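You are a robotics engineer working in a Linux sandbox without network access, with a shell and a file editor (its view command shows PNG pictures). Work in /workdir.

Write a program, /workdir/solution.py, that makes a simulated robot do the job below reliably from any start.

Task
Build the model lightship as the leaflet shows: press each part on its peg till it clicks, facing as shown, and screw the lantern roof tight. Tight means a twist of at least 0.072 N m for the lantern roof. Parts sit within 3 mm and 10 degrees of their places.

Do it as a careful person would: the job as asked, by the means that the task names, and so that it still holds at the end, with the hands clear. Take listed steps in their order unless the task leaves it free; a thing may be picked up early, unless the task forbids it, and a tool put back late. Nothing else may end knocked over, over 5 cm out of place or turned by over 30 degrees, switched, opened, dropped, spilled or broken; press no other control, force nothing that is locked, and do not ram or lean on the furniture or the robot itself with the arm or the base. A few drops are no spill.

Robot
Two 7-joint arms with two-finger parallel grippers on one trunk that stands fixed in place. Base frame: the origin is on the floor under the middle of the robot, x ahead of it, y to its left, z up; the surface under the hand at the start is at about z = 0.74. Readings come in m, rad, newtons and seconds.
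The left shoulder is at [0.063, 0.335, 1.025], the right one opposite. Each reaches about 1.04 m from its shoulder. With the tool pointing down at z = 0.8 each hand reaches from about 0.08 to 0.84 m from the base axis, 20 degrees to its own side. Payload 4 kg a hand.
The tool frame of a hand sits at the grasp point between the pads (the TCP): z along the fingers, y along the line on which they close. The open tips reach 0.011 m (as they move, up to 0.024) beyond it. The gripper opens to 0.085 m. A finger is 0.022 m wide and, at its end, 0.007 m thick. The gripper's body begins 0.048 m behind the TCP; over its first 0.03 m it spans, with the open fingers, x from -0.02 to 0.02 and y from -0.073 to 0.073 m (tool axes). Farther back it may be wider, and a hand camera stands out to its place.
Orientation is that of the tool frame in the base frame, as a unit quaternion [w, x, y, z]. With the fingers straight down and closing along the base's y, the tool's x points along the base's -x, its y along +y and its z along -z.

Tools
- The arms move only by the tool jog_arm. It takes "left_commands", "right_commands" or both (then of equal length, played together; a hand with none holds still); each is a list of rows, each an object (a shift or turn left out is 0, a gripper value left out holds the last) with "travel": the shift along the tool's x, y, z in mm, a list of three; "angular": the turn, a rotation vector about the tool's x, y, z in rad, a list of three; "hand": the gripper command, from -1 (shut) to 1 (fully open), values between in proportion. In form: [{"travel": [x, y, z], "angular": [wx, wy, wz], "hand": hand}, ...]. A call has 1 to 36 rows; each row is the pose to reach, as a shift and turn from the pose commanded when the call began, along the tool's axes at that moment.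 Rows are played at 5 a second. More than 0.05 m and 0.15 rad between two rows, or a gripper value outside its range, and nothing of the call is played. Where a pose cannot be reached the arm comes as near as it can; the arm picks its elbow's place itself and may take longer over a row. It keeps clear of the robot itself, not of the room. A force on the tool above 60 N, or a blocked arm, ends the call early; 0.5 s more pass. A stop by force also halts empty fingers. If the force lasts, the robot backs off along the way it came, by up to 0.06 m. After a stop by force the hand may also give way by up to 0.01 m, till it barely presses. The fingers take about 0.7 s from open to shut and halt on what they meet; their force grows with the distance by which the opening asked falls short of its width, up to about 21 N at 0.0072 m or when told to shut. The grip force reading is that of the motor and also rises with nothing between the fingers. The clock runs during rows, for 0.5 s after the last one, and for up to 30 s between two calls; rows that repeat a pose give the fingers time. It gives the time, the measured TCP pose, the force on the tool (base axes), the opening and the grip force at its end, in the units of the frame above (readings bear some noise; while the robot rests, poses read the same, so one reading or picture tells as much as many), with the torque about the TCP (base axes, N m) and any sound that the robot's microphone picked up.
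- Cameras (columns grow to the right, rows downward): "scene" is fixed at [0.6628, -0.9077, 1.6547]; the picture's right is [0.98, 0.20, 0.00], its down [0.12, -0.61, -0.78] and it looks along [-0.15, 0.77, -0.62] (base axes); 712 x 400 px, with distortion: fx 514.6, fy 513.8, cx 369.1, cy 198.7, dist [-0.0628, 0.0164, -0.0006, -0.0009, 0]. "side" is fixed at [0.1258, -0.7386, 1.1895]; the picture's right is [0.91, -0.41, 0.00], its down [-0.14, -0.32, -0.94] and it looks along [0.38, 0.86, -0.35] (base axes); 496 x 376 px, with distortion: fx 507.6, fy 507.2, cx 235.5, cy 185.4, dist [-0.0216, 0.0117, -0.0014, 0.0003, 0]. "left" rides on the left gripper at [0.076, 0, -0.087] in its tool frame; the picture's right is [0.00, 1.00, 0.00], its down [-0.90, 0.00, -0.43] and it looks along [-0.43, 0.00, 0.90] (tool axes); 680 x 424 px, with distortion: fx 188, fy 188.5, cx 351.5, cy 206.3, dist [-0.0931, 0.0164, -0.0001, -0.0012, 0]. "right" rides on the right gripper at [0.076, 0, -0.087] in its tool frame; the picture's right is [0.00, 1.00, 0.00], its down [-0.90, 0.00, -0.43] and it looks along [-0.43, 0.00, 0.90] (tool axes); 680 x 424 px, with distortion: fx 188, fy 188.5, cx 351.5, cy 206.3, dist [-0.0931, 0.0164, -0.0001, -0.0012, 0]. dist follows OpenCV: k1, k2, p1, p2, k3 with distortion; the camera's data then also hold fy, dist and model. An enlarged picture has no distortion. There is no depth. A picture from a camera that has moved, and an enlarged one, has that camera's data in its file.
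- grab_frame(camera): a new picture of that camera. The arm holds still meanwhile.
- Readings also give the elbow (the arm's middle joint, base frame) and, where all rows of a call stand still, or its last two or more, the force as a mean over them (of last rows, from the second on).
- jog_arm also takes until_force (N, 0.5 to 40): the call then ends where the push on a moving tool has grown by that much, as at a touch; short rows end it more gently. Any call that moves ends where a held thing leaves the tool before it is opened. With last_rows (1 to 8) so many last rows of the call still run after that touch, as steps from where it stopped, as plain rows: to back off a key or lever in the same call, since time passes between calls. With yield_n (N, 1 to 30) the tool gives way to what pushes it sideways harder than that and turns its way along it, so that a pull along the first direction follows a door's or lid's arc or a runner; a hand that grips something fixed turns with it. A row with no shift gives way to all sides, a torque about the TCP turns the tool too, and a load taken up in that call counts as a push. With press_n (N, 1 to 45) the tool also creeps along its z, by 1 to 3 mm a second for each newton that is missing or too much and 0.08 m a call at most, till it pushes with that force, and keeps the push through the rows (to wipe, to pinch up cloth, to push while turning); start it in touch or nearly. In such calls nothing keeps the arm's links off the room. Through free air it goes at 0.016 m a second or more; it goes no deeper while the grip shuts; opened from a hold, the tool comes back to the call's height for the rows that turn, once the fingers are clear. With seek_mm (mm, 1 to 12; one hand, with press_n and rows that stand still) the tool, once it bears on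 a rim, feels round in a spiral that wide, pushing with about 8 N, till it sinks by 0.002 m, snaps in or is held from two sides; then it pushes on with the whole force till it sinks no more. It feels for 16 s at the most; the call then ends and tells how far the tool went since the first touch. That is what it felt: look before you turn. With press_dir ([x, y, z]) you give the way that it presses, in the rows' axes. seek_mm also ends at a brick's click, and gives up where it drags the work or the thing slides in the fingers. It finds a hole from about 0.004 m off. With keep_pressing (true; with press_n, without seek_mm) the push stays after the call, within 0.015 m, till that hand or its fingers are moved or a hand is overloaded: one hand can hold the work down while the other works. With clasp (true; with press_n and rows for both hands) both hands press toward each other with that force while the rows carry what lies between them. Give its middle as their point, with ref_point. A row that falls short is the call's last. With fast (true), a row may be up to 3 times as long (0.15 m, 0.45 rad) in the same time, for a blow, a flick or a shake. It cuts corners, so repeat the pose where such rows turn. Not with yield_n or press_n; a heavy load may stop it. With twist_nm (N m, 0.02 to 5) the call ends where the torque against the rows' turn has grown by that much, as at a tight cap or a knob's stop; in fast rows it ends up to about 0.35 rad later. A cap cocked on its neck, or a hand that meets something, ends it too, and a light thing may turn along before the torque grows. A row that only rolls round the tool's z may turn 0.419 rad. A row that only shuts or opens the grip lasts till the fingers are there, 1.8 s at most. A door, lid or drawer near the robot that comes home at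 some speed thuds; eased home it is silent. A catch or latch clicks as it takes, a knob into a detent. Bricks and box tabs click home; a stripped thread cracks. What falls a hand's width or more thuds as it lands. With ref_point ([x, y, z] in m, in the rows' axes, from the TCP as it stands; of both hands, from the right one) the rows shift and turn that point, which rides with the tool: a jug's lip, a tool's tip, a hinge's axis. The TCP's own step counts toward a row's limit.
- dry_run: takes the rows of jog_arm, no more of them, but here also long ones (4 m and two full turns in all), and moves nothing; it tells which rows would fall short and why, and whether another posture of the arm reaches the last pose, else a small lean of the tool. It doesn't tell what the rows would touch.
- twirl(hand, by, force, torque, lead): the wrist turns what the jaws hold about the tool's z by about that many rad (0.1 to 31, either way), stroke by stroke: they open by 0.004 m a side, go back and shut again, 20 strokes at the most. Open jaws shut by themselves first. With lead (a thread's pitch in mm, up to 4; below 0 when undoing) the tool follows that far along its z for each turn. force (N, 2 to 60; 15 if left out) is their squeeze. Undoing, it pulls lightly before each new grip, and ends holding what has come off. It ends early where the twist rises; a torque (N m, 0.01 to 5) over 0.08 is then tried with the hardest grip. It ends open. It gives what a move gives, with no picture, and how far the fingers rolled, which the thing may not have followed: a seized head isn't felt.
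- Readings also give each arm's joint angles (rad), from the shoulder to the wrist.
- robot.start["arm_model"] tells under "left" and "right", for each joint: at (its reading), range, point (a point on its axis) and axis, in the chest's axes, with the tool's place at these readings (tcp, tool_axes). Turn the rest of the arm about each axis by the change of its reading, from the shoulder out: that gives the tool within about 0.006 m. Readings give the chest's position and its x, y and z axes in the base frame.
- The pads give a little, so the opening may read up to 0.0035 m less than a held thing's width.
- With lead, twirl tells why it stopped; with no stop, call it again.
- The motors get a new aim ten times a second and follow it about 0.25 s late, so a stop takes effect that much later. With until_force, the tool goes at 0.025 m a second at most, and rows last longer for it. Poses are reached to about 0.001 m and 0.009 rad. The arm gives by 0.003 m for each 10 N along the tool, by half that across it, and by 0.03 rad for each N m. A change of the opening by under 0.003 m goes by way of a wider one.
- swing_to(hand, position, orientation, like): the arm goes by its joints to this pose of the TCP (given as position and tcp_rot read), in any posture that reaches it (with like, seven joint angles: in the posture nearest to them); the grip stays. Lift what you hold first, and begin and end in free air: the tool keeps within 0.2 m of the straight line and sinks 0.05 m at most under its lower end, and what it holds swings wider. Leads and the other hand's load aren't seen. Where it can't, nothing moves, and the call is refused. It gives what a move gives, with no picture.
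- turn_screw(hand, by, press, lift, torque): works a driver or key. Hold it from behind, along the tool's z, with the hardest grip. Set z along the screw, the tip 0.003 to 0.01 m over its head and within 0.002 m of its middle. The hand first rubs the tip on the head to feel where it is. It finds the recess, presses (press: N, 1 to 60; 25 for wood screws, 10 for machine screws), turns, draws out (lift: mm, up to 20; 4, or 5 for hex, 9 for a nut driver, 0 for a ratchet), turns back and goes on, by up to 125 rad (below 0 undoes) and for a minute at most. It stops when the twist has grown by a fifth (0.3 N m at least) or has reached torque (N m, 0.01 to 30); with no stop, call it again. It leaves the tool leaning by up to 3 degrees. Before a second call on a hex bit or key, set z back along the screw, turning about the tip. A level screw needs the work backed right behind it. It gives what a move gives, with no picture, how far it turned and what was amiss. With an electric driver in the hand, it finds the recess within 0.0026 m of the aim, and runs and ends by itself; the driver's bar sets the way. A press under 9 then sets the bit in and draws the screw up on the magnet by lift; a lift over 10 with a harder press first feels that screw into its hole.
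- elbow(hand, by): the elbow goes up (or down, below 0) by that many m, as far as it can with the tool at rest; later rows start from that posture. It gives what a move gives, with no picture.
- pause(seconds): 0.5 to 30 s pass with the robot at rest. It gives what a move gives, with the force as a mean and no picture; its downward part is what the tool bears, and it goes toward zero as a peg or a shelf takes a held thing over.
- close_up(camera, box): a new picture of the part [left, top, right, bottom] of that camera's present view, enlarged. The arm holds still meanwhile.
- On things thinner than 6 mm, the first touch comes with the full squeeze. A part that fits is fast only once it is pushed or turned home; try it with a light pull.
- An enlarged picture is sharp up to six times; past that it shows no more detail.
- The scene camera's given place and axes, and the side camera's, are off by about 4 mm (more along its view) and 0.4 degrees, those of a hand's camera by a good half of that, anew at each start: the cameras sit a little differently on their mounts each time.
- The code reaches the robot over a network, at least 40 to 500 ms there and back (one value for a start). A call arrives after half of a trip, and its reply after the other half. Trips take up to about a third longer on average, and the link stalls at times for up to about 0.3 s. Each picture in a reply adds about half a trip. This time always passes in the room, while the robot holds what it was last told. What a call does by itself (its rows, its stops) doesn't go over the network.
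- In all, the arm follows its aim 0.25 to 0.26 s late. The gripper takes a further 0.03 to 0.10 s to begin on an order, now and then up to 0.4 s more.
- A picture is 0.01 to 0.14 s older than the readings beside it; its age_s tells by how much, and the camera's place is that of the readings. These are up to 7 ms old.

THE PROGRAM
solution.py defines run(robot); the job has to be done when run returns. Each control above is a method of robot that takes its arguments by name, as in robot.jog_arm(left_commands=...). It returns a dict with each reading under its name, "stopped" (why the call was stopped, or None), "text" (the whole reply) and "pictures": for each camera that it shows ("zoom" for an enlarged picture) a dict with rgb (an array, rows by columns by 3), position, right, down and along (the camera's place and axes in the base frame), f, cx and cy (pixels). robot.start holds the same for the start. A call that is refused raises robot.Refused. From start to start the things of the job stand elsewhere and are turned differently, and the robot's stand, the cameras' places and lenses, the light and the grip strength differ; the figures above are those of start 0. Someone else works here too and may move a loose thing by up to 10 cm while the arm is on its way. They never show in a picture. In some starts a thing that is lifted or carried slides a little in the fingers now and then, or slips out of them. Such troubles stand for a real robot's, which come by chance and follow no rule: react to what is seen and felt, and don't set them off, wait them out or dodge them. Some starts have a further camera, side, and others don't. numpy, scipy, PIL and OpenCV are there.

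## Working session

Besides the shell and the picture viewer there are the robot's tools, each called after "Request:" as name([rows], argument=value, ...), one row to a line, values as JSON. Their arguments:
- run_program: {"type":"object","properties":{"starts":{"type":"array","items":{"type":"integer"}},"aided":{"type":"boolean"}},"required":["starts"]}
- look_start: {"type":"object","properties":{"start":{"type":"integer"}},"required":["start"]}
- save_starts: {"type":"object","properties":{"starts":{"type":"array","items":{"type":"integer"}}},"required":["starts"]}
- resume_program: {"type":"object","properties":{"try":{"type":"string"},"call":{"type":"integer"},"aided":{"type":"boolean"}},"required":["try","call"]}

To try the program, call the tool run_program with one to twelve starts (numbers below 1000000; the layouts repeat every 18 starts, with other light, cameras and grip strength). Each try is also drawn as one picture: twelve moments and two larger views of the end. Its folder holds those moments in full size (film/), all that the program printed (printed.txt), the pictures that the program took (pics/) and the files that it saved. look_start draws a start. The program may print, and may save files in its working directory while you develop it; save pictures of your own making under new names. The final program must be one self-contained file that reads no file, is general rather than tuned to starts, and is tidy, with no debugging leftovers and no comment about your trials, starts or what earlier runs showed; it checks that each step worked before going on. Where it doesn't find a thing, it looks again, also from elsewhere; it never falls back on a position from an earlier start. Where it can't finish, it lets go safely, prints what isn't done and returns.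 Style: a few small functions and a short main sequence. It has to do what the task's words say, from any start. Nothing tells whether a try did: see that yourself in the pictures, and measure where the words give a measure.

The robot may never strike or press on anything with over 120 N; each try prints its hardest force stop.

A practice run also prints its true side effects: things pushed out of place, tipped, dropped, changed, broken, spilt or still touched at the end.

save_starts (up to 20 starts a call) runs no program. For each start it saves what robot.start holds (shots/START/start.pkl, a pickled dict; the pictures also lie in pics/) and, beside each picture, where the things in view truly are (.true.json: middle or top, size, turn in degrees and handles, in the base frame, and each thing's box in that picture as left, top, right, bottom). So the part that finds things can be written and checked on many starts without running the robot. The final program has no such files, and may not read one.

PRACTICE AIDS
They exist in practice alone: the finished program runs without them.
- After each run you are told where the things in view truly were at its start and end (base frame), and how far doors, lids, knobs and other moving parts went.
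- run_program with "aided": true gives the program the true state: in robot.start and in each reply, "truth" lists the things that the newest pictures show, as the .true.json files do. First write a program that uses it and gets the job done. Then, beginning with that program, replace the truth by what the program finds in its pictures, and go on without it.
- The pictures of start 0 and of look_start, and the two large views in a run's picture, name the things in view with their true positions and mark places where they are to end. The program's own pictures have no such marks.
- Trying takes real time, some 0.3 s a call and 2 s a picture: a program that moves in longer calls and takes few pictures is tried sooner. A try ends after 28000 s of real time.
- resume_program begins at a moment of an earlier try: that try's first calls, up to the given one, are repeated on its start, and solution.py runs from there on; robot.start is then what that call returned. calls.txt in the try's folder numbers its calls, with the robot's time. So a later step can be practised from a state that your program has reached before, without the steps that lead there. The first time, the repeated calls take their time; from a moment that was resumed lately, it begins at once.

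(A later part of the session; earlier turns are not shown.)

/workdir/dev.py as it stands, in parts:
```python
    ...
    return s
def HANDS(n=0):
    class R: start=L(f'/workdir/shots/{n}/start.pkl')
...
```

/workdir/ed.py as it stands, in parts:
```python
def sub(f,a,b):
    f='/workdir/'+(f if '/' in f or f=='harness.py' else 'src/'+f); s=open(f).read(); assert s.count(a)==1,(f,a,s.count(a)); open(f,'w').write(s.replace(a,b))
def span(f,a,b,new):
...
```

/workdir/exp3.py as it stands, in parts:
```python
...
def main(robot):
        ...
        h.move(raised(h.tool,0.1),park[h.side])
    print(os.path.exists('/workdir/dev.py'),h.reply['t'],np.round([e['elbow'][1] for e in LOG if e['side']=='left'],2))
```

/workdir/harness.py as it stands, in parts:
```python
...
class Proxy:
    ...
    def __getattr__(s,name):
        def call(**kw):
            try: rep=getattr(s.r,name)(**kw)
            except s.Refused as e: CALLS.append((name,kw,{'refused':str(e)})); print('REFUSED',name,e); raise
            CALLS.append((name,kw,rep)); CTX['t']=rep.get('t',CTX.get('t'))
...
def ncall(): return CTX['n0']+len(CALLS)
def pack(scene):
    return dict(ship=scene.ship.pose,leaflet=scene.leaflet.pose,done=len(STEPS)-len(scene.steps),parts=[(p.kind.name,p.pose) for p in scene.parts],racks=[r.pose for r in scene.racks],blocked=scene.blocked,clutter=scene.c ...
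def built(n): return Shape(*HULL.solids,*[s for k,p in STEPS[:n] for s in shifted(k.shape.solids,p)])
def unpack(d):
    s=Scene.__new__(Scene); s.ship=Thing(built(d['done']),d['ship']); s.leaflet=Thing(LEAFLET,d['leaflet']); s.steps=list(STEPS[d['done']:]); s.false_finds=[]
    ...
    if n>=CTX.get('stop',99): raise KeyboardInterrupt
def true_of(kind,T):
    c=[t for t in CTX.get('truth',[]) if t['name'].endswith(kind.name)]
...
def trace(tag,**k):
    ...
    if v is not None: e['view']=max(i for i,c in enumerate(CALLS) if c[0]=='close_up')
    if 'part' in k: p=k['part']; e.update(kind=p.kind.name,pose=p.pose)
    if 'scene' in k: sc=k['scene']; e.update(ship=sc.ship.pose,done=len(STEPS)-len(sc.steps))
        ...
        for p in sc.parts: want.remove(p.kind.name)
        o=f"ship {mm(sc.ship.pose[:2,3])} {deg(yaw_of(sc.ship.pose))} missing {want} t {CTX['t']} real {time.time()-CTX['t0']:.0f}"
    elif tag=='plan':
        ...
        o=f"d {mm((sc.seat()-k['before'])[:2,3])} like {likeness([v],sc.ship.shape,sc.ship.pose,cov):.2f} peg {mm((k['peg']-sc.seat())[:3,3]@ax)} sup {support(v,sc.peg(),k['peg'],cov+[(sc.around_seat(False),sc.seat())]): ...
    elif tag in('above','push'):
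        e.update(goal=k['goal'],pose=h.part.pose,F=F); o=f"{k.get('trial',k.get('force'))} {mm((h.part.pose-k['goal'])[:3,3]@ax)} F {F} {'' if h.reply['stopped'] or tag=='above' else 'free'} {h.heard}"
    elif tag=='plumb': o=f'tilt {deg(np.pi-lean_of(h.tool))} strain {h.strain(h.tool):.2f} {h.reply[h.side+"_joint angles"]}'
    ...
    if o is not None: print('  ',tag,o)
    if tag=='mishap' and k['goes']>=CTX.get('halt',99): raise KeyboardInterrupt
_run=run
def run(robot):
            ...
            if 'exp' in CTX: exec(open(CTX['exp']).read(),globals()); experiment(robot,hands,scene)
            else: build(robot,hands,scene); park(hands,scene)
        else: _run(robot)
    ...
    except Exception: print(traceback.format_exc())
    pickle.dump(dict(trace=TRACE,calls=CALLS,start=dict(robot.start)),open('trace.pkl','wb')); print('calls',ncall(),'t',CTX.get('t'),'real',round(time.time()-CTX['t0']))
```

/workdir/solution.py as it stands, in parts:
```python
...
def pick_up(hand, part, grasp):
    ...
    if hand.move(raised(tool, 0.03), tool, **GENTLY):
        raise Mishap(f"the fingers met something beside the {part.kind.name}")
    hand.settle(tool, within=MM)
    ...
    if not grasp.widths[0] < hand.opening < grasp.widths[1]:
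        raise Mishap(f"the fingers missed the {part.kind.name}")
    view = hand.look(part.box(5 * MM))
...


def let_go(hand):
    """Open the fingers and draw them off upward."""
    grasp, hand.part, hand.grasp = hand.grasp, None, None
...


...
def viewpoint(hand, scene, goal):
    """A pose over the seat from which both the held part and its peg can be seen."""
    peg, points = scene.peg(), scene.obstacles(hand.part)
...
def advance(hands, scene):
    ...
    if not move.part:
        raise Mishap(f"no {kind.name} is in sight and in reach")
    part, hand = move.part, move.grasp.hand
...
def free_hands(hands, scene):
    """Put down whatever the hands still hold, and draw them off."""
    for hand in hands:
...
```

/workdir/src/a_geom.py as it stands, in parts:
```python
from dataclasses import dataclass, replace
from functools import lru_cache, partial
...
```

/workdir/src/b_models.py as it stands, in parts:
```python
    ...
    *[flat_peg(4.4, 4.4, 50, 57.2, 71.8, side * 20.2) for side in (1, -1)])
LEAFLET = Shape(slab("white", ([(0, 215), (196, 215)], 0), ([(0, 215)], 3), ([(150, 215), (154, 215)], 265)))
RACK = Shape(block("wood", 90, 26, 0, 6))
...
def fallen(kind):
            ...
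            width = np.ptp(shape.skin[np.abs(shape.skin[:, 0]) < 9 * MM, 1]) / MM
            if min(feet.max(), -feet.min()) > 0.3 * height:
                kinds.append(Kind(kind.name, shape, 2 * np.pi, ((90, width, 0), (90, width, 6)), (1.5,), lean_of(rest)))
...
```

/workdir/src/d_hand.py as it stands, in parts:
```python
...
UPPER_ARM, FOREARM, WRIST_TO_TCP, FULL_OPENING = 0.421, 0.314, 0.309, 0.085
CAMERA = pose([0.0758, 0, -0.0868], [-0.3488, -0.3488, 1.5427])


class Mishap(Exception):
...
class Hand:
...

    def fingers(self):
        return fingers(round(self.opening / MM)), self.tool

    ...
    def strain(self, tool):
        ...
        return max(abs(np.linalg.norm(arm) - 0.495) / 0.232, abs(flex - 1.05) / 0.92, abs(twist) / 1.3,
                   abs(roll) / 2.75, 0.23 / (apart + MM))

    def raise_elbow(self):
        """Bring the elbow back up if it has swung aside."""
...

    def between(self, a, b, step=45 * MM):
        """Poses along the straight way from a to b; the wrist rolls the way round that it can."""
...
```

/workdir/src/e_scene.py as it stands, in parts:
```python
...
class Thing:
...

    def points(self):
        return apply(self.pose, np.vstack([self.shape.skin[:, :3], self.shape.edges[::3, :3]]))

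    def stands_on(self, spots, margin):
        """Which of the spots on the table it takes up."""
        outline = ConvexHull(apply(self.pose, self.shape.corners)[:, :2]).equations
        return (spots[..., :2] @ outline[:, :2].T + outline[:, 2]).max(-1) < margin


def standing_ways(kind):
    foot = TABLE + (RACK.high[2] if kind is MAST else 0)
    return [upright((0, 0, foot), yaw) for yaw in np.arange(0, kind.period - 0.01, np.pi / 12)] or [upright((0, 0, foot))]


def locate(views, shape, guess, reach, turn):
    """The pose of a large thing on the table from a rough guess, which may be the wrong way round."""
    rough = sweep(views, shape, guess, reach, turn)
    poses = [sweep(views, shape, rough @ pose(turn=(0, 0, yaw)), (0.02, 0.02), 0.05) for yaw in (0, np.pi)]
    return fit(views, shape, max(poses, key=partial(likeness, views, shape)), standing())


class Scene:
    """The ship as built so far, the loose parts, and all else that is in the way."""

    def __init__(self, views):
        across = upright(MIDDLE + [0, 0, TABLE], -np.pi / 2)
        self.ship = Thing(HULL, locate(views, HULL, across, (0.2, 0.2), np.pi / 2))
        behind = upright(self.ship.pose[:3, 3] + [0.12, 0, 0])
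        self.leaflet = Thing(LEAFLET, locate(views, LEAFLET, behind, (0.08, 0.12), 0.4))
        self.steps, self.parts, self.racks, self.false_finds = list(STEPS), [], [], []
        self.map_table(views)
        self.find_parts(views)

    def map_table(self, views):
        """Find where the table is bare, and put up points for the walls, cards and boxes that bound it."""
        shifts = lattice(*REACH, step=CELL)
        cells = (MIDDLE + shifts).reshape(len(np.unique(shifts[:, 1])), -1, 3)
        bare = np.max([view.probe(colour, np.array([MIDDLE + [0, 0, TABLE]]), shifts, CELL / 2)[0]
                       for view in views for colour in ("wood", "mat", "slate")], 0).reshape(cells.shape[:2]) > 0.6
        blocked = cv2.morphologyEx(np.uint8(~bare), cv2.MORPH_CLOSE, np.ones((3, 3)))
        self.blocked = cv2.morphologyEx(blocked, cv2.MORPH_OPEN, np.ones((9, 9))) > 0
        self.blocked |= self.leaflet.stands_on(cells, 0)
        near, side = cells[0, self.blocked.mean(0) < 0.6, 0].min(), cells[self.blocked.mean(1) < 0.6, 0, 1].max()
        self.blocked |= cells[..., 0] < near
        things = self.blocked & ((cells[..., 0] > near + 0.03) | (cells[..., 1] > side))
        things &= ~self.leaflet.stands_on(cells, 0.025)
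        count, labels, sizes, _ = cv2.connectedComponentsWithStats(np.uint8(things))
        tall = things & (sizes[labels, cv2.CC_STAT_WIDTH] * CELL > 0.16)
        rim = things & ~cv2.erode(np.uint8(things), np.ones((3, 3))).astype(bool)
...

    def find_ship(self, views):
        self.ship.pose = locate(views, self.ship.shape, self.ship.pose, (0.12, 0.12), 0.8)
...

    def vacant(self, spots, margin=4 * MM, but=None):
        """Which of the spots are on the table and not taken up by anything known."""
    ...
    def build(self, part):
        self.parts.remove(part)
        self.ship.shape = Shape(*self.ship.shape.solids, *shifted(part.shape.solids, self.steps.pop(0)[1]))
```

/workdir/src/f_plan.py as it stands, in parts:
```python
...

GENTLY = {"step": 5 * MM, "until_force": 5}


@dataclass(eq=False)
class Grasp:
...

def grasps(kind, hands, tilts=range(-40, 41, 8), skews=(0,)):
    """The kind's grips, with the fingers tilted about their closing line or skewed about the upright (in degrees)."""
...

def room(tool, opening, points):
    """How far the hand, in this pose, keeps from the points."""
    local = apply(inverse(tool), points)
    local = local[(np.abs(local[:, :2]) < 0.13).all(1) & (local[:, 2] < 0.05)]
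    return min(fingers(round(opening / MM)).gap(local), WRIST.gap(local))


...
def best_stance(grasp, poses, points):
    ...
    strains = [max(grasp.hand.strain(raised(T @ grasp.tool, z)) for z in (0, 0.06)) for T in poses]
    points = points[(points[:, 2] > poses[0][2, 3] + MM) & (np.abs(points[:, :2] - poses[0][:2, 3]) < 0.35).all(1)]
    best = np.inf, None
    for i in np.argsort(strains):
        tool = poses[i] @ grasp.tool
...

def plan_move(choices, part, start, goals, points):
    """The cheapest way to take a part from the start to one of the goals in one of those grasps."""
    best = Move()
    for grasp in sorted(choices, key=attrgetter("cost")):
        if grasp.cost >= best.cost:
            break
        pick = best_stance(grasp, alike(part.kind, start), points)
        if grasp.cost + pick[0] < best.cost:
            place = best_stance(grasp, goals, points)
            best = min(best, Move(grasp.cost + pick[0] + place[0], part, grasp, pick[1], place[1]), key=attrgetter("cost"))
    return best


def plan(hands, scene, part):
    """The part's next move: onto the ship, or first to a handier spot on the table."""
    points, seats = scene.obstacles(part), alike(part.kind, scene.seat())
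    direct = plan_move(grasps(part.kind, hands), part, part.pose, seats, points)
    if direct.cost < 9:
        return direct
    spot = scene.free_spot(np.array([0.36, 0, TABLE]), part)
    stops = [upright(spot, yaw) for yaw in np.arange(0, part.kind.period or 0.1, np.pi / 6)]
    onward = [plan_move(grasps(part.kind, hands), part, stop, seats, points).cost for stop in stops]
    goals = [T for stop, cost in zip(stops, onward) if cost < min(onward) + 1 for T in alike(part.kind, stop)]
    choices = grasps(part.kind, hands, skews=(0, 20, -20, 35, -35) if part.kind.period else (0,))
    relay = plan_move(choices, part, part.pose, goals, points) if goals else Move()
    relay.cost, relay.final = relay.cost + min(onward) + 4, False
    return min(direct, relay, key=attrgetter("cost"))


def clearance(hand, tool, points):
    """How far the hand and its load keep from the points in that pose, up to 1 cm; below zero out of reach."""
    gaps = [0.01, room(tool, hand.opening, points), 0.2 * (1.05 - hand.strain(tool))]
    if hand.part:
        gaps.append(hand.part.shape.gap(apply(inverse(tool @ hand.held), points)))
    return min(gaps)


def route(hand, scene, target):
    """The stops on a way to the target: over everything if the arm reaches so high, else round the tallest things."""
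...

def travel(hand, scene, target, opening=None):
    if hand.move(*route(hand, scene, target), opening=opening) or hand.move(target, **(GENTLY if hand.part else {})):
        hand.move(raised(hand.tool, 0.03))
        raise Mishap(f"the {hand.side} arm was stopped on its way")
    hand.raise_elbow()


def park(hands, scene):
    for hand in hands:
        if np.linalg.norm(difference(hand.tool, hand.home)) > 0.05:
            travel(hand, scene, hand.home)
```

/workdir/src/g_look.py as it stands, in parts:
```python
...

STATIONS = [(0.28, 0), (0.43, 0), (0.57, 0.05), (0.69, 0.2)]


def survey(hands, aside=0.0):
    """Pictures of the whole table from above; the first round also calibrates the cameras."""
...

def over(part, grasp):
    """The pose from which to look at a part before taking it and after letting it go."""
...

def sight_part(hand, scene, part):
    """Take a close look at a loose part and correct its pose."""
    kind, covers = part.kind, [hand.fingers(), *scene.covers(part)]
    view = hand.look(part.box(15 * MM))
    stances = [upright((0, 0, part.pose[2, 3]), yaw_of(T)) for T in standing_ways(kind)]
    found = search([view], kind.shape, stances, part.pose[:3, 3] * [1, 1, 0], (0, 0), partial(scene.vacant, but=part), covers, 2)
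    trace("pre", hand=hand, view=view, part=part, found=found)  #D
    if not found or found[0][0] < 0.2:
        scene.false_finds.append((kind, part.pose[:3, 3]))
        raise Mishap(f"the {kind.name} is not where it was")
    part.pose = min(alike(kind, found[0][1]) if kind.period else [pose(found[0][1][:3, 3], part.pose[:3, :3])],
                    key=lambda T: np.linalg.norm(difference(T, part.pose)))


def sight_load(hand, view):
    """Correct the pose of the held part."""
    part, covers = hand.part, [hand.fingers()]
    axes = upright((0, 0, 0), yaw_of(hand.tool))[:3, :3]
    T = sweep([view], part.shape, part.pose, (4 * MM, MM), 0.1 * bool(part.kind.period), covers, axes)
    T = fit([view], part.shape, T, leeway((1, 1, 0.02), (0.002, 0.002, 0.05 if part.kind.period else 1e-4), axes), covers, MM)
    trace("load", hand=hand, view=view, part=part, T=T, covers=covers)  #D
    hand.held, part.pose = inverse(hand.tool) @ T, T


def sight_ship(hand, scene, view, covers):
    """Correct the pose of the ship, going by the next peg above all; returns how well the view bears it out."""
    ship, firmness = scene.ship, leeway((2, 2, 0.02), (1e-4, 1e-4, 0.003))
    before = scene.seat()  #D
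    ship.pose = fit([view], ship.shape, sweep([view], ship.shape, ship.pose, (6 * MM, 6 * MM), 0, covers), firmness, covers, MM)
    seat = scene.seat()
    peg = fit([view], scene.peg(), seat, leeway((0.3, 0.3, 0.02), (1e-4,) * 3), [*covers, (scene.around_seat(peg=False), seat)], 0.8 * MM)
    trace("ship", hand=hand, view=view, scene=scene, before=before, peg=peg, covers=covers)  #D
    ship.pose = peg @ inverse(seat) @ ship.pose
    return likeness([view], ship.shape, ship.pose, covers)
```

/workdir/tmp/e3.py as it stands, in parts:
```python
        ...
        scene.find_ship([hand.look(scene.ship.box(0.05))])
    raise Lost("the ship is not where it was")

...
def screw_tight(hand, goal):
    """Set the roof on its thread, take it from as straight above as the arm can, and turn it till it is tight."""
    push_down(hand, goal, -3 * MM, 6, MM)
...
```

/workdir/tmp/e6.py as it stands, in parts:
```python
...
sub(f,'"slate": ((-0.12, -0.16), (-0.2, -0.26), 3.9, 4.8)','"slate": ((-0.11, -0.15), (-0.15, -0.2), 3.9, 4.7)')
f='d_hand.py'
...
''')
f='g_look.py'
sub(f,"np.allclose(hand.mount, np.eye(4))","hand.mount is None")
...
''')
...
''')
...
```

```bash
cd /workdir; cat > tmp/edit2.py <<'E'
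exec(open('/workdir/ed.py').read())
sub('b_models.py','> 0.3 * height:','> 0.2 * height:')
# ---- hand
sub('d_hand.py','''abs(roll) / 2.75, 0.23 / (apart + MM))
''','''abs(roll) / 2.75, 0.23 / (apart + MM), 0.2 / max(arm[0] + self.shoulder[0], MM))
''')
span('d_hand.py','    def raise_elbow','    def between','''    def swing(self, tool, like):
        """Go to the pose by the joints, in the posture nearest to those angles, if the arm can."""
        x, y, z, w = Rotation.from_matrix(tool[:3, :3]).as_quat().tolist()
        with suppress(self.robot.Refused):
            self.note(self.robot.swing_to(hand=self.side, position=tool[:3, 3].tolist(), orientation=[w, x, y, z], like=like))

    def unfold(self):
        """Swing home, into the posture with the elbow up."""
        self.swing(self.home, [0.15 + 0.05 * self.sign, 0.2, 0.1 + 0.1 * self.sign, 1.6, 0, 1.35, 0])

    def mind_elbow(self, ahead, wall=np.inf):
        """Tuck the elbow in if it would near the wall on the left in that pose; raise it if it has swung aside."""
        top, top_ahead = (apply(T, [0, 0, -WRIST_TO_TCP]) - FOREARM * self.forearm(T)[:, 0] for T in (self.tool, ahead))
        aside, spare = self.reply[self.side + "_elbow"] - top, wall - 0.115 - top_ahead[1]
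        if aside[1] > spare:
            self.swing(self.reading, np.add(self.reply[self.side + "_joint angles"], TUCK).tolist())
            trace("tuck", hand=self, aside=aside, top=top)  #D
        elif np.linalg.norm(aside) > 0.11 and spare > 0:
            self.note(self.robot.elbow(hand=self.side, by=0.2))

''')
sub('d_hand.py','''CAMERA = pose([0.0758, 0, -0.0868], [-0.3488, -0.3488, 1.5427])
''','''CAMERA = pose([0.0758, 0, -0.0868], [-0.3488, -0.3488, 1.5427])
TUCK = [0.2, 0, 0.4, 0, -0.3, 0, 0.2]  # a change of the joints that swivels the elbow to the right
''')
sub('d_hand.py','''    def fingers(self):
''','''    def hold(self, part, T):
        """Take note that the hand holds this part, at that pose."""
        self.part, part.pose, self.held = part, T, inverse(self.tool) @ T
        self.grasp.tool = inverse(self.held)

    def fingers(self):
''')
sub('a_geom.py','from dataclasses import','from contextlib import suppress\nfrom dataclasses import')

# ---- scene
span('e_scene.py','    def stands_on','def locate','''    def stands_on(self, spots, margin):
        """Which of the spots on the table it takes up."""
        return beneath(apply(self.pose, self.shape.corners), spots, margin)


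def beneath(corners, spots, margin=0.0):
    """Which of the spots lie within the outline of those corners, as seen from above."""
    outline = ConvexHull(corners[:, :2]).equations
    return (spots[..., :2] @ outline[:, :2].T + outline[:, 2]).max(-1) < margin


def stances(kind, height):
    """The part standing at that height over the base frame's origin, turned every way that looks different."""
    return [upright((0, 0, height), yaw) for yaw in np.arange(0, max(kind.period - 0.01, 0.1), np.pi / 12)]


''')
span('e_scene.py','class Scene:','    def map_table','''class Scene:
    """The ship as built so far, the loose parts, and all else that is in the way."""

    def __init__(self):
        self.ship, self.leaflet = Thing(HULL, None), Thing(LEAFLET, None)
        self.steps, self.slack = list(STEPS), None
        self.parts, self.racks, self.false_finds = [], [], []
        self.blocked, self.clutter, self.wall = None, None, None
        self.known, self.mishaps = False, 0

    def take_stock(self, views):
        """Find everything afresh in pictures of the whole table."""
        self.find_ship(views, upright(MIDDLE + [0, 0, TABLE], -np.pi / 2), 0.2, np.pi / 2)
        self.leaflet.pose = locate(views, LEAFLET, upright(self.ship.pose[:3, 3] + [0.12, 0, 0]), (0.12, 0.14), 0.4)
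        if self.blocked is None:
            self.map_table(views)
        self.find_parts(views)
        self.known = True

    def find_ship(self, views, guess, reach, turn):
        T = locate(views, self.ship.shape, guess, (reach, reach), turn)
        trace("located", views=views, T=T, scene=self)  #D
        if likeness(views, self.ship.shape, T) < 0.15:
            raise Mishap("the ship is not in sight")
        self.ship.pose = T

''')
sub('e_scene.py','''        near, side = cells[0, self.blocked.mean(0) < 0.6, 0].min(), cells[self.blocked.mean(1) < 0.6, 0, 1].max()
''','''        near, self.wall = cells[0, self.blocked.mean(0) < 0.6, 0].min(), cells[self.blocked.mean(1) < 0.6, 0, 1].max()
''')
sub('e_scene.py','(cells[..., 1] > side))','(cells[..., 1] > self.wall))')
sub('e_scene.py','count, labels, sizes, _ =','_, labels, sizes, _ =')
span('e_scene.py','    def find_ship(self, views):','    def vacant','''    def finds(self, views, kind):
        """Where parts of this kind may be, each with its score; after a mishap the next part may lie anyhow, or aboard."""
        astray = self.mishaps > 0 and kind is self.steps[0][0]
        floors = [0] + [RACK.high[2]] * (kind is MAST) + [height * MM for height in DECKS if astray]
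        for way, floor in product([kind] + (fallen(kind) if astray else []), floors):
            possible = partial(self.aboard, floor) if floor > RACK.high[2] else self.vacant
            for score, T in search(views, way.shape, stances(way, TABLE + floor), MIDDLE, REACH, possible, most=4):
                yield score * (0.8 if way.lean or floor > RACK.high[2] else 1), Thing(way.shape, T, way)
        if astray:
            score = likeness(facing_views(views, self.seat()[:3, 3]), kind.shape, self.seat(), self.covers())
            yield 0.6 * score, Thing(kind.shape, self.seat(), kind)

    def find_parts(self, views):
        """Search for all the parts still to be mounted; a find that a closer look did not bear out ranks low."""
        self.parts = []
        for kind in PLAINEST_FIRST:
            count = sum(kind is wanted for wanted, _ in self.steps)
            finds = [(score * 0.4 ** sum(map(part.resembles, self.false_finds)), part)
                     for score, part in (self.finds(views, kind) if count else ()) if score > 0.1]
            trace("finds", finds=finds)  #D
            for _, part in sorted(finds, key=itemgetter(0), reverse=True):
                if len(self.loose(kind)) < count and not any(twin.stands_on(part.pose[:3, 3], 0) for twin in self.loose(kind)):
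                    self.parts.append(part)
        masts = [part.pose[:3, 3] for part in self.loose(MAST)]
        if len(masts) == 2 and not self.racks:
            (x, y, _), (dx, dy, _) = np.mean(masts, 0), masts[1] - masts[0]
            self.racks = [Thing(RACK, upright((x, y, TABLE), np.arctan2(dy, dx)))]

    def loose(self, kind):
        return [part for part in self.parts if part.kind.name == kind.name]

    def aboard(self, floor, spots):
        """At which of the spots the ship, its pegs aside, reaches just that high."""
        tops = np.zeros(len(spots))
        for colour, points in self.ship.shape.solids if self.ship.stands_on(spots, 0).any() else ():
            if colour != "grey":
                tops = np.maximum(tops, points[:, 2].max() * MM * beneath(apply(self.ship.pose, points * MM), spots))
        return np.abs(tops - floor) < MM

''')
sub('e_scene.py','''    def points(self):
''','''    def resembles(self, other):
        return other.kind is self.kind and np.linalg.norm((other.pose - self.pose)[:3, 3]) < 0.01

    def points(self):
''')
sub('e_scene.py','''        self.ship.shape = Shape(*self.ship.shape.solids, *shifted(part.shape.solids, self.steps.pop(0)[1]))
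''','''        self.ship.shape = Shape(*self.ship.shape.solids, *shifted(part.shape.solids, self.steps.pop(0)[1]))
        self.mishaps = 0
''')
sub('b_models.py','LEAFLET = Shape','DECKS = (13.8, 50, 72)\nLEAFLET = Shape')

# ---- planning
span('f_plan.py','def grasps','def room','''def grasps(kind, hands, skews=(0,), spares=(14, 7)):
    """The kind's grips, with the fingers tilted about their closing line or skewed about the upright (in degrees)."""
    for hand, (rank, (closing, width, middle)), skew, side, height, tilt, spare in product(
            hands, enumerate(kind.grips), skews, (90, -90) if kind.period else (90,), kind.heights, TILTS, spares):
        turn = pointing(np.radians(closing + skew + side), tilt)
        tip = turn @ [8 * np.sin(tilt), 0, 5] + [middle, 0, 0]
        tip[2] = height + 11 * abs(np.sin(tilt))
        span = np.ptp(kind.shape.corners @ turn[:, 1]) if skew else width * MM
        cost = 6 * rank + 0.3 * abs(skew) + 12 * abs(tilt) + 0.1 * (height - kind.heights[0]) + 0.2 * (spares[0] - spare)
        tool = pose(tip * MM - turn[:, 2] * tip_of(width * MM), turn)
        if span + spare * MM < FULL_OPENING and WRIST.gap(apply(inverse(tool), kind.shape.edges[::5, :3])) > 3 * MM:
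            yield Grasp(hand, tool, (0.65 * width * MM, span + 4 * MM), span + spare * MM, cost)


''')
sub('f_plan.py','''GENTLY = {"step": 5 * MM, "until_force": 5}
''','''GENTLY = {"step": 5 * MM, "until_force": 5}
TILTS = np.radians(range(-48, 57, 8))
WHIM = np.random.default_rng(0)
''')
sub('f_plan.py','''    """How far the hand, in this pose, keeps from the points."""
    local = apply(inverse(tool), points)
    local = local[(np.abs(local[:, :2]) < 0.13).all(1) & (local[:, 2] < 0.05)]
    return min(fingers(round(opening / MM)).gap(local), WRIST.gap(local))
''','''    """How far the hand, in this pose, keeps from the points; none if it meets the table."""
    local, jaws = apply(inverse(tool), points), fingers(round(opening / MM))
    local = local[(np.abs(local[:, :2]) < 0.13).all(1) & (local[:, 2] < 0.05)]
    if min(apply(tool, jaws.corners)[:, 2].min(), apply(tool, WRIST.corners)[:, 2].min() - 5 * MM) < TABLE - MM:
        return 0
    return min(jaws.gap(local), WRIST.gap(local))
''')
sub('f_plan.py','''    best = np.inf, None
    for i in np.argsort(strains):''','''    best = np.inf, poses[np.argmin(strains)]
    for i in np.argsort(strains):''')
sub('f_plan.py','''    points = points[(points[:, 2] > poses[0][2, 3] + MM) & (np.abs(points[:, :2] - poses[0][:2, 3]) < 0.35).all(1)]
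''','''    points = points[np.abs(points[:, :2] - poses[0][:2, 3]).max(1) < 0.35] if min(strains) < 1 else points
''')
span('f_plan.py','def plan_move','def clearance','''def plan_move(choices, part, start, goals, points):
    """The cheapest way to take a part from the start to one of the goals in one of those grasps."""
    best = Move()
    for grasp in sorted(choices, key=attrgetter("cost")):
        if grasp.cost >= best.cost:
            break
        pick = best_stance(grasp, alike(part.kind, start), points)
        if grasp.cost + pick[0] < best.cost:
            place = best_stance(grasp, goals, points)
            best = min(best, Move(grasp.cost + pick[0] + place[0], part, grasp, pick[1], place[1]), key=attrgetter("cost"))
    return best


def stood_up(kind, spot):
    """Poses on that spot from which a fallen part comes to stand on its foot."""
    turn = pose(turn=(0, -min(kind.lean, 1.75), 0))
    turn = raised(turn, -apply(turn, kind.shape.corners)[:, 2].min())
    return [upright(spot, yaw) @ turn for yaw in np.arange(0, 6.28, np.pi / 12)]


def plan(hands, scene, part):
    """The part's next move: onto the ship, up if it has fallen, or first to a handier spot on the table."""
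    kind, points, spot = part.kind, scene.obstacles(part), scene.free_spot(np.array([0.38, 0, TABLE]), part)
    ends = stood_up(kind, spot) if kind.lean else alike(kind, scene.seat())
    whim = 3 * max(scene.mishaps - 1, 0)
    choices = [replace(grasp, cost=grasp.cost + whim * WHIM.random()) for grasp in grasps(kind, hands)]
    direct = replace(plan_move(choices, part, part.pose, ends, points), final=not kind.lean)
    if direct.cost < 9 + 12 * kind.lean + whim:
        return direct
    stops = [upright(spot, yaw) for yaw in np.arange(0, kind.period or 0.1, np.pi / 6)]
    onward = [plan_move(choices, part, stop, ends, points).cost for stop in stops]
    goals = [T for stop, cost in zip(stops, onward) if cost < min(onward) + 1 for T in alike(kind, stop)]
    choices = grasps(kind, hands, skews=(0, 20, -20, 35, -35) if kind.period else (0,))
    relay = plan_move(choices, part, part.pose, goals, points) if goals else Move()
    return min(direct, replace(relay, cost=relay.cost + min(onward) + 4, final=False), key=attrgetter("cost"))


''')
span('f_plan.py','def travel','def park','''def travel(hand, scene, target, opening=None):
    """Go up, across and down to the target, with an eye on the elbow while aloft."""
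    way = route(hand, scene, target)
    poses = [T for a, b in zip(way, way[1:]) for T in hand.between(a, b)]
    stopped = way[0][2, 3] > hand.tool[2, 3] + MM and hand.move(way[0])
    for leg in np.array_split(poses, len(poses) // 10 + 1):
        if not stopped:
            hand.mind_elbow(leg[-1], scene.wall)
            stopped = hand.play([*leg, leg[-1]], opening)
    if not stopped:
        hand.mind_elbow(target, scene.wall)
    if stopped or hand.move(target, **(GENTLY if hand.part else {"step": 20 * MM})):
        hand.move(raised(hand.tool, 0.03))
        raise Mishap(f"the {hand.side} arm was stopped on its way")


''')

# ---- looking
span('g_look.py','def survey','def over','''def survey(hand, inward):
    """Pictures of the hand's half of the table from above; the first round also calibrates its camera."""
    pictures, pads = [], []
    for (way, y), k in product(zip((1, -1), LANES[hand.side]), range(len(STATIONS))):
        x, tilt = STATIONS[::way][k]
        if hand.move(pose([x - inward, y - hand.sign * inward, 1.06], pointing(0, tilt))):
            hand.move(hand.home)
        pictures.append(hand.shoot([216, 40, 488, 210]))
        if hand.mount is None and way == 1 and k > 1:
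            pads.append(hand.shoot([251, 215, 451, 340]))
    if pads:
        hand.calibrate(pictures, pads)
    hand.move(hand.home)
    hand.mind_elbow(hand.home)
    return [View(picture, hand.mount, hand.cast) for picture in pictures]


def look_around(hands, scene):
    """Find the ship and the loose parts, from other places after each mishap."""
    if scene.blocked is not None:
        park(hands, scene)
    scene.take_stock([view for hand in hands for view in survey(hand, 0.02 * (scene.mishaps % 3))])
    trace("scene", scene=scene)  #D


''')
sub('g_look.py','STATIONS = [','LANES = {"left": (0.37, 0.15), "right": (-0.29, -0.07)}\nSTATIONS = [')
span('g_look.py','def sight_part','def sight_ship','''def sight_part(hand, scene, part):
    """Take a close look at a loose part and correct its pose."""
    kind, (x, y, z), covers = part.kind, part.pose[:3, 3], [hand.fingers(), *scene.covers(part)]
    view = hand.look(part.box(15 * MM))
    found = search([view], kind.shape, stances(kind, z), np.array([x, y, 0]), (0, 0),
                   lambda spots: scene.vacant(spots, but=part) | (z > TABLE + 0.01), covers, 2)
    trace("pre", hand=hand, view=view, part=part, found=found)  #D
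    if not found or found[0][0] < 0.2:
        scene.false_finds.append(part)
        raise Mishap(f"the {kind.name} is not where it was")
    poses = alike(kind, found[0][1]) if kind.period else [pose(found[0][1][:3, 3], part.pose[:3, :3])]
    part.pose = min(poses, key=lambda T: np.linalg.norm(difference(T, part.pose)))


def sight_load(hand, view):
    """Correct the pose of the held part; returns whether it sits in the fingers as it did."""
    part, covers, axes = hand.part, [hand.fingers()], upright((0, 0, 0), yaw_of(hand.tool))[:3, :3]
    T = sweep([view], part.shape, part.pose, (4 * MM, MM), 0.1 * bool(part.kind.period), covers, axes)
    T = fit([view], part.shape, T, leeway((1, 1, 0.02), (0.002, 0.002, 0.05 if part.kind.period else 1e-4), axes), covers, MM)
    trace("load", hand=hand, view=view, part=part, T=T, covers=covers)  #D
    shift = np.linalg.norm((T - part.pose)[:3, 3])
    hand.hold(part, T)
    return shift < 1.3 * MM and likeness([view], part.shape, T, covers) > 0.18


def has_swung(hand, view):
    """Whether the held part has swung between the fingers, which shows on tall parts only; if so, correct its pose."""
    part, covers, axes = hand.part, [hand.fingers()], upright((0, 0, 0), yaw_of(hand.tool))[:3, :3]
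    if part.shape.high[2] < 40 * MM:
        return False
    guesses = [sweep([view], part.shape, hand.tool @ pose(turn=(0, swing, 0)) @ hand.held, (10 * MM, MM), 0, covers, axes)
               for swing in np.linspace(-0.48, 0.48, 13)]
    T = max(guesses, key=lambda guess: likeness([view], part.shape, guess, covers))
    T = fit([view], part.shape, T, leeway((1, 1, 0.02), (0.002, 0.05, 1e-4), axes), covers, MM)
    trace("swing", hand=hand, view=view, part=part, T=T, covers=covers)  #D
    swung = np.linalg.norm(difference(T, part.pose)[3:]) > 0.055
    if swung:
        hand.hold(part, T)
    return swung


''')
E
python tmp/edit2.py
cat > src/h_work.py <<'E'


# ---------------------------------------------------------------- handling parts

# Where to try a part on its peg, in mm toward the camera and across: the camera judges the first less well.
TRIALS = [(0, 0), (0, 0), (0.7, 0), (-0.7, 0), (0, 0.6), (0, -0.6), (1.4, 0), (-1.4, 0), (0, 1.2), (0, -1.2)]


def pick_up(hand, part, grasp):
    tool = part.pose @ grasp.tool
    hand.grasp = grasp
    if hand.move(raised(tool, 0.03), tool, **GENTLY):
        raise Mishap(f"the fingers met something beside the {part.kind.name}")
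    hand.settle(tool, within=MM)
    hand.grip(0)
    trace("grip", hand=hand, tool=tool)  #D
    if not grasp.widths[0] < hand.opening < grasp.widths[1]:
        raise Mishap(f"the fingers missed the {part.kind.name}")
    view = hand.look(part.box(5 * MM))
    hand.hold(part, part.pose)
    sight_load(hand, view)
    hand.move(raised(hand.tool, 0.02), step=10 * MM)


def let_go(hand):
    """Open the fingers and draw them off upward."""
    grasp, hand.part, hand.grasp = hand.grasp, None, None
    hand.grip(grasp.opening)
    hand.move(raised(hand.tool, 0.05), step=15 * MM)


def set_down(hand, scene, goals):
    """Put the held part down on the table, in the handiest of those poses."""
    part, kind = hand.part, scene.steps[0][0]
    for _ in range(2):
        goal = best_stance(hand.grasp, goals, scene.obstacles(part))[1]
        travel(hand, scene, raised(goal, 0.05) @ inverse(hand.held))
        if not has_swung(hand, hand.look(part.box(25 * MM))):
            break
    hand.move(raised(goal, -8 * MM) @ inverse(hand.held), step=2 * MM, until_force=3)
    trace("down", hand=hand, goal=goal)  #D
    let_go(hand)
    if lean_of(goal) > 1:
        part.kind, part.shape = kind, kind.shape
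    part.pose = upright([*part.pose[:2, 3], TABLE], yaw_of(goal))


def free_hands(hands, scene):
    """Put down whatever the hands still hold, and draw them off."""
    for hand in hands:
        if hand.part and hand.opening > 2 * MM:
            spot = scene.free_spot(np.array([0.38, 0.12 * hand.sign, TABLE]), hand.part)
            set_down(hand, scene, [upright(spot, yaw) for yaw in np.arange(0, 6.28, np.pi / 12)])
        elif hand.grasp:
            scene.parts = [part for part in scene.parts if part is not hand.part]
            let_go(hand)


def viewpoint(hand, scene, goal):
    """A pose over the seat from which both the held part and its peg can be seen."""
    peg, points = scene.peg(), scene.obstacles(hand.part)
    top = apply(goal, peg.corners[peg.corners[:, 2] > peg.high[2] - 0.1 * MM])
    back = -upright((0, 0, 0), yaw_of(goal @ inverse(hand.held)))[:3, 0]
    poses = [raised(pose(back * behind * MM) @ goal, peg.high[2] + rise * MM)
             for rise, behind in ((20, 0), (32, 0), (32, 15), (45, 30))]
    for T in poses:
        tool = T @ inverse(hand.held)
        if not hand.part.shape.hides(apply(inverse(T), top), (inverse(T) @ tool @ CAMERA)[:3, 3], 3 * MM).any():
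            if T is poses[0] or clearance(hand, tool, points) > 8 * MM:
                return tool
    return poses[0] @ inverse(hand.held)


def aim(hand, scene):
    """Bring the held part over its peg and look at the two; returns the part's goal, or None if it needs a new grip."""
    part = hand.part
    for _ in range(3):
        cost, stance = best_stance(hand.grasp, alike(part.kind, scene.seat()), scene.obstacles(part))
        if cost == np.inf:
            return None
        spin = inverse(scene.seat()) @ stance
        travel(hand, scene, viewpoint(hand, scene, stance))
        view = hand.look(np.vstack([part.box(4 * MM), Thing(scene.peg(), scene.seat()).box(12 * MM)]))
        if has_swung(hand, view) or not sight_load(hand, view):
            print(f"the {part.kind.name} has slid in the fingers")
            return None
        if sight_ship(hand, scene, view, [hand.fingers(), (part.shape, part.pose)]) > 0.3:
            return scene.seat() @ spin
        hand.move(raised(hand.tool, max(scene.skyline(part) + 0.03 - part.pose[2, 3], 0)))
        scene.find_ship([hand.look(scene.ship.box(0.05))], scene.ship.pose, 0.12, 0.8)
    raise Mishap("the ship is not where it was")


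def feel_down(hand, goal, top, enough):
    """Lower the held part from one height over its goal to another, trying round about if it catches; returns where it went."""
    ahead = upright((0, 0, 0), yaw_of(hand.tool))[:3, :2]
    for trial in TRIALS:
        spot = pose(ahead @ trial * MM) @ goal
        above = raised(spot, top) @ inverse(hand.held)
        hand.move(pose([*above[:2, 3], max(above[2, 3], hand.tool[2, 3])], above[:3, :3]), above, **GENTLY)
        hand.settle(above, hand.held[:3, 3])
        trace("above", hand=hand, goal=goal, trial=trial)  #D
        hand.move(raised(above, enough - 2.5 * MM - top), step=0.8 * MM, until_force=6)
        trace("push", hand=hand, goal=goal, force=6)  #D
        if hand.part.pose[2, 3] < goal[2, 3] + enough or "snap" in hand.heard:
            return spot
        hand.move(raised(hand.tool, 2 * MM))
    raise Mishap(f"the {hand.part.kind.name} does not go down its peg")


def press_home(hand):
    """Push the held part on till it clicks, with a fresh grip for each new push."""
    for force in (10, 14, 18, 22):
        hand.move(raised(hand.tool, -12 * MM), step=MM, until_force=force)
        trace("push", hand=hand, goal=None, force=force)  #D
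        if hand.heard.endswith("snap"):
            return
        hand.grip(hand.opening + 5 * MM)
        hand.grip(0)
    raise Mishap(f"the {hand.part.kind.name} does not click")


def screw_tight(hand):
    """Set the roof on its thread, take it from as straight above as the arm can, and turn it till it is tight."""
    hand.move(raised(hand.tool, -6 * MM), step=MM, until_force=6)
    rim, hand.part = apply(hand.part.pose, [0, 0, 4.5 * MM]), None
    hand.grip(hand.grasp.opening)
    tools = (pose(rim, pointing(hand.bearing(hand.tool)[0], tilt)) @ pose([0, 0, -0.014]) for tilt in np.arange(0, 0.1, 0.01))
    hand.move(min(tools, key=lambda tool: max(hand.strain(tool), 0.98)), step=5 * MM)
    trace("plumb", hand=hand)  #D
    for _ in range(4):
        hand.note(hand.robot.twirl(hand=hand.side, by=8 * np.pi, force=15, torque=0.11, lead=0.7))
        trace("twirl", hand=hand)  #D
        if "torque" in (hand.reply["stopped"] or ""):
            return
    print("not done: the lantern roof does not get tight")


def mount(hand, scene):
    """Fit the held part to the ship; returns whether it sits there."""
    part, goal, length = hand.part, aim(hand, scene), scene.peg().high[2]
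    if goal is None:
        return False
    hand.heard = ""
    goal = feel_down(hand, goal, length + 1.5 * MM, length - 2.4 * MM)
    if part.kind is ROOF:
        screw_tight(hand)
    elif part.kind in SLIDING:
        feel_down(hand, goal, 8 * MM, 1.3 * MM)
    elif part.kind is DECKHOUSE or part.kind not in CROWNS:
        press_home(hand)
    let_go(hand)
    if sight_seated(hand, scene, part) < 0.12 and "snap" not in hand.heard:
        raise Mishap(f"the {part.kind.name} is not on its seat")
    scene.slack = left_slack(scene.steps[0], hand.heard) if part.kind in CROWNS else None
    scene.build(part)
    return True


def left_slack(step, heard):
    """What still needs pressing after those sounds: a pop is the deckhouse springing loose under one of its parts."""
    return STEPS[1] if heard.endswith("pop") else None if "snap" in heard else step


def press_slack(hands, scene):
    """Press with the finger tips on a part that sits on its peg; returns whether all has clicked."""
    kind, spot = scene.slack
    (opening, middle, height), place = CROWNS[kind], scene.ship.pose @ pose(np.multiply(spot, MM))
    crown = replace(kind, grips=[(closing, opening, middle) for closing in (90, 0)], heights=[height + 9])
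    move = plan_move(grasps(crown, hands, spares=[0]), Thing(kind.shape, place, kind), place, alike(kind, place), scene.obstacles())
    if not move.part:
        raise Mishap(f"the {kind.name} is out of reach")
    hand, tool = move.grasp.hand, move.goal @ move.grasp.tool
    park([other for other in hands if other is not hand], scene)
    travel(hand, scene, raised(tool, 0.03), move.grasp.opening)
    hand.heard = ""
    hand.move(tool, **GENTLY)
    for force in (8, 14, 20):
        if not hand.heard:
            hand.move(raised(tool, -20 * MM), step=1.2 * MM, until_force=force)
            trace("tap", hand=hand, tool=tool, force=force)  #D
    hand.move(raised(hand.tool, 0.04), step=15 * MM)
    if not hand.heard:
        raise Mishap(f"the {kind.name} does not click")
    scene.slack = left_slack(scene.slack, hand.heard)
    return not scene.slack


def fetch_next(hands, scene):
    """Make one move with the next part; returns whether that has mounted it."""
    kind = scene.steps[0][0]
    move = min([Move()] + [plan(hands, scene, part) for part in scene.loose(kind)], key=attrgetter("cost"))
    trace("plan", move=move, scene=scene)  #D
    if not move.part:
        raise Mishap(f"no {kind.name} is in sight and in reach")
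    part, hand = move.part, move.grasp.hand
    park([other for other in hands if other is not hand], scene)
    part.pose = move.start
    travel(hand, scene, over(part, move.grasp), move.grasp.opening)
    sight_part(hand, scene, part)
    if np.linalg.norm(difference(part.pose, move.start) / np.repeat([5 * MM, 0.2], 3)) > 1:
        return False
    pick_up(hand, part, move.grasp)
    if move.final:
        return mount(hand, scene)
    set_down(hand, scene, [move.goal])
    return False
E
cat >> src/g_look.py <<'E'


def sight_seated(hand, scene, part):
    """Correct the pose of the ship after a part was put on; returns how well that part shows on its seat."""
    view, covers = hand.look(Thing(part.shape, scene.seat()).box(15 * MM)), [hand.fingers()]
    whole = Shape(*scene.ship.shape.solids, *shifted(part.shape.solids, scene.steps[0][1]))
    rough = sweep([view], whole, scene.ship.pose, (5 * MM, 5 * MM), 0, covers)
    scene.ship.pose = fit([view], whole, rough, leeway((2, 2, 0.02), (1e-4, 1e-4, 0.003)), covers, MM)
    trace("after", hand=hand, view=view, scene=scene, part=part, covers=covers)  #D
    return likeness([view], part.shape, scene.seat(), [*covers, (scene.ship.shape, scene.ship.pose)])
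E
cat > src/z_main.py <<'E'


# ---------------------------------------------------------------- the job

def persist(robot, hands, scene, task, goes):
    """Give a task several goes, with a fresh look after each mishap; returns whether it got done."""
    for _ in range(goes):
        try:
            free_hands(hands, scene)
            if not scene.known:
                look_around(hands, scene)
            checkpoint(hands, scene)  #D
            if task(hands, scene):
                return True
        except (Mishap, robot.Refused) as mishap:
            print(mishap)
            scene.known, scene.mishaps = False, scene.mishaps + 1
            trace("mishap", hands=hands, scene=scene)  #D
    return False


def build(robot, hands, scene):
    """Work through the leaflet's steps, and say what is left undone."""
    while scene.steps and persist(robot, hands, scene, fetch_next, 14):
        if scene.slack and not persist(robot, hands, scene, press_slack, 4):
            print(f"not done: the {scene.slack[0].name} has not clicked")
    if scene.steps:
        print("not mounted:", ", ".join(kind.name for kind, _ in scene.steps))


def stand_clear(robot, hands, scene):
    """Put down what the hands hold and take them away from the work."""
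    for _ in range(3):
        with suppress(Mishap, robot.Refused):
            free_hands(hands, scene)
            return park(hands, scene)


def run(robot):
    hands, scene = [Hand(robot, "left"), Hand(robot, "right")], Scene()
    for hand in reversed(hands):
        hand.unfold()
    build(robot, hands, scene)
    stand_clear(robot, hands, scene)
E
cat > tmp/edit3.py <<'E'
exec(open('/workdir/ed.py').read())
sub('g_look.py','''    if scene.blocked is not None:
        park(hands, scene)
''','''    park(hands, scene)
''')
sub('f_plan.py','''        if np.linalg.norm(difference(hand.tool, hand.home)) > 0.05:''','''        if scene.wall and np.linalg.norm(difference(hand.tool, hand.home)) > 0.05:''')
sub('harness.py','''            try: rep=getattr(s.r,name)(**kw)
''','''            t0=time.time()
            try: rep=getattr(s.r,name)(**kw); CTX[name]=CTX.get(name,0)+time.time()-t0
''')
span('harness.py','def pack','def true_of','''def keyof(k): b=KINDS[k.name]; return k.name if k is b else (k.name,fallen(b).index(k))
def kindof(n): return KINDS[n] if isinstance(n,str) else fallen(KINDS[n[0]])[n[1]]
def pack(scene):
    return dict(ship=scene.ship.pose,leaflet=scene.leaflet.pose,done=len(STEPS)-len(scene.steps),parts=[(keyof(p.kind),p.pose) for p in scene.parts],racks=[r.pose for r in scene.racks],blocked=scene.blocked,clutter=scene.clutter,slack=scene.slack and STEPS.index(scene.slack),mishaps=scene.mishaps)
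def built(n): return Shape(*HULL.solids,*[s for k,p in STEPS[:n] for s in shifted(k.shape.solids,p)])
def unpack(d):
    s=Scene(); s.ship=Thing(built(d['done']),d['ship']); s.leaflet=Thing(LEAFLET,d['leaflet']); s.steps=list(STEPS[d['done']:]); s.known=True; s.mishaps=d.get('mishaps',0)
    s.parts=[Thing(kindof(n).shape,T,kindof(n)) for n,T in d['parts']]; s.racks=[Thing(RACK,T) for T in d['racks']]; s.blocked,s.clutter=b,_=d['blocked'],d['clutter']
    s.wall=((np.arange(len(b))-len(b)//2)*CELL+MIDDLE[1])[b.mean(1)<.6].max(); s.slack=d.get('slack') and STEPS[d['slack']]
    return s
def checkpoint(hands,scene):
    n=len(STEPS)-len(scene.steps)
    TRACE.append(dict(tag='state',call=ncall(),scene=pack(scene),hands=[(h.mount,h.bias,h.cast) for h in hands]))
    if n>=CTX.get('stop',99) and not scene.slack: raise KeyboardInterrupt
''')
sub('harness.py',"e.update(kind=p.kind.name,pose=p.pose)","e.update(kind=keyof(p.kind),pose=p.pose)")
sub('harness.py',"""missing {want} t""","""wall {sc.wall:.3f} missing {want} fallen {[(keyof(p.kind),mm(p.pose[:3,3])) for p in sc.parts if p.kind.lean or p.pose[2,3]>.75]} t""")
sub('harness.py',"""    elif tag in('above','push'):
        e.update(goal=k['goal'],pose=h.part.pose,F=F); o=f"{k.get('trial',k.get('force'))} {mm((h.part.pose-k['goal'])[:3,3]@ax)} F""","""    elif tag=='located': o='%.2f'%likeness(k['views'],sc.ship.shape,k['T'])
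    elif tag=='finds':
        f=sorted(k['finds'],key=lambda x:-x[0]); e['finds']=[(s,keyof(p.kind),p.pose) for s,p in f]
        if f and (f[0][0]<.2 or any(p.kind.lean for _,p in f)): o=' '.join(f'{s:.2f} {keyof(p.kind)} {mm(p.pose[:3,3])}' for s,p in f[:4])
    elif tag=='tuck': o=f"elbow y {k['top'][1]+k['aside'][1]:.3f} -> {h.reply[h.side+'_elbow'][1]:.3f} call {ncall()}"
    elif tag=='swing':
        T=e['T']=k['T']; o=f"d {mm((T-p.pose)[:3,3]@ax)} {deg((difference(T,p.pose)[3:]@ax)[1])} like {likeness([v],p.shape,T,k['covers']):.2f}"
    elif tag=='tap': o=f"{k['force']} {h.side} tilt {deg(np.pi-lean_of(h.tool))} {mm((h.tool-k['tool'])[:3,3]@ax)} F {F} {h.heard}"
    elif tag in('above','push','down'):
        if k['goal'] is None: k['goal']=CTX['goal']
        CTX['goal']=k['goal']; e.update(goal=k['goal'],pose=h.part.pose,F=F); o=f"{k.get('trial',k.get('force'))} {mm((h.part.pose-k['goal'])[:3,3]@ax)} F""")
sub('harness.py',"k['goes']>=CTX.get('halt',99)","sc.mishaps>CTX.get('halt',99)")
sub('harness.py',"else: build(robot,hands,scene); park(hands,scene)","else: build(robot,hands,scene); stand_clear(robot,hands,scene)")
sub('harness.py',"'real',round(time.time()-CTX['t0']))","'real',round(time.time()-CTX['t0']),'cpu',round(time.process_time()),{k:round(CTX.get(k,0)) for k in('jog_arm','close_up','pause','twirl','swing_to','elbow')},'max elbow y',max(r['left_elbow'][1] for _,_,r in CALLS if 'left_elbow' in r))")
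span('/workdir/dev.py','def unpack','def HANDS','''_h=open('/workdir/harness.py').read(); exec(_h[_h.index('def keyof'):_h.index('def checkpoint')])
''')
E
python tmp/edit3.py; bash mk.sh '{"halt":2}'; cat allfake.sh; ls tmp/found*
```

```text
{"halt":2}
export OMP_NUM_THREADS=1 OPENBLAS_NUM_THREADS=1
cd /workdir; echo "$@" | tr ' ' '\n' | xargs -P2 -I{} sh -c 'python fake.py {} > tmp/fake{}.txt 2>&1'
for n in "$@"; do echo "--- $n"; grep -v "^   [a-z]" tmp/fake$n.txt | grep -B1 -v "^== .* final" | grep -v "^--" | cut -c1-400; done
tmp/found0.pkl
tmp/found1.pkl
tmp/found10.pkl
tmp/found11.pkl
tmp/found12.pkl
tmp/found13.pkl
tmp/found14.pkl
tmp/found15.pkl
tmp/found16.pkl
tmp/found17.pkl
tmp/found2.pkl
tmp/found3.pkl
tmp/found4.pkl
tmp/found5.pkl
tmp/found6.pkl
tmp/found7.pkl
tmp/found8.pkl
tmp/found9.pklTraceback (most recent call last):
  File "/workdir/tmp/edit3.py", line 43, in <module>
    span('/workdir/dev.py','def unpack','def HANDS','''_h=open('/workdir/harness.py').read(); exec(_h[_h.index('def keyof'):_h.index('def checkpoint')])
    ~~~~^^^^^^^^^^^^^^^^^^^^^^^^^^^^^^^^^^^^^^^^^^^^^^^^^^^^^^^^^^^^^^^^^^^^^^^^^^^^^^^^^^^^^^^^^^^^^^^^^^^^^^^^^^^^^^^^^^^^^^^^^^^^^^^^^^^^^^^^^^^^^^^^
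    ''')
    ^^^^
  File "<string>", line 4, in span
FileNotFoundError: [Errno 2] No such file or directory: '/workdir//workdir/dev.py'
```

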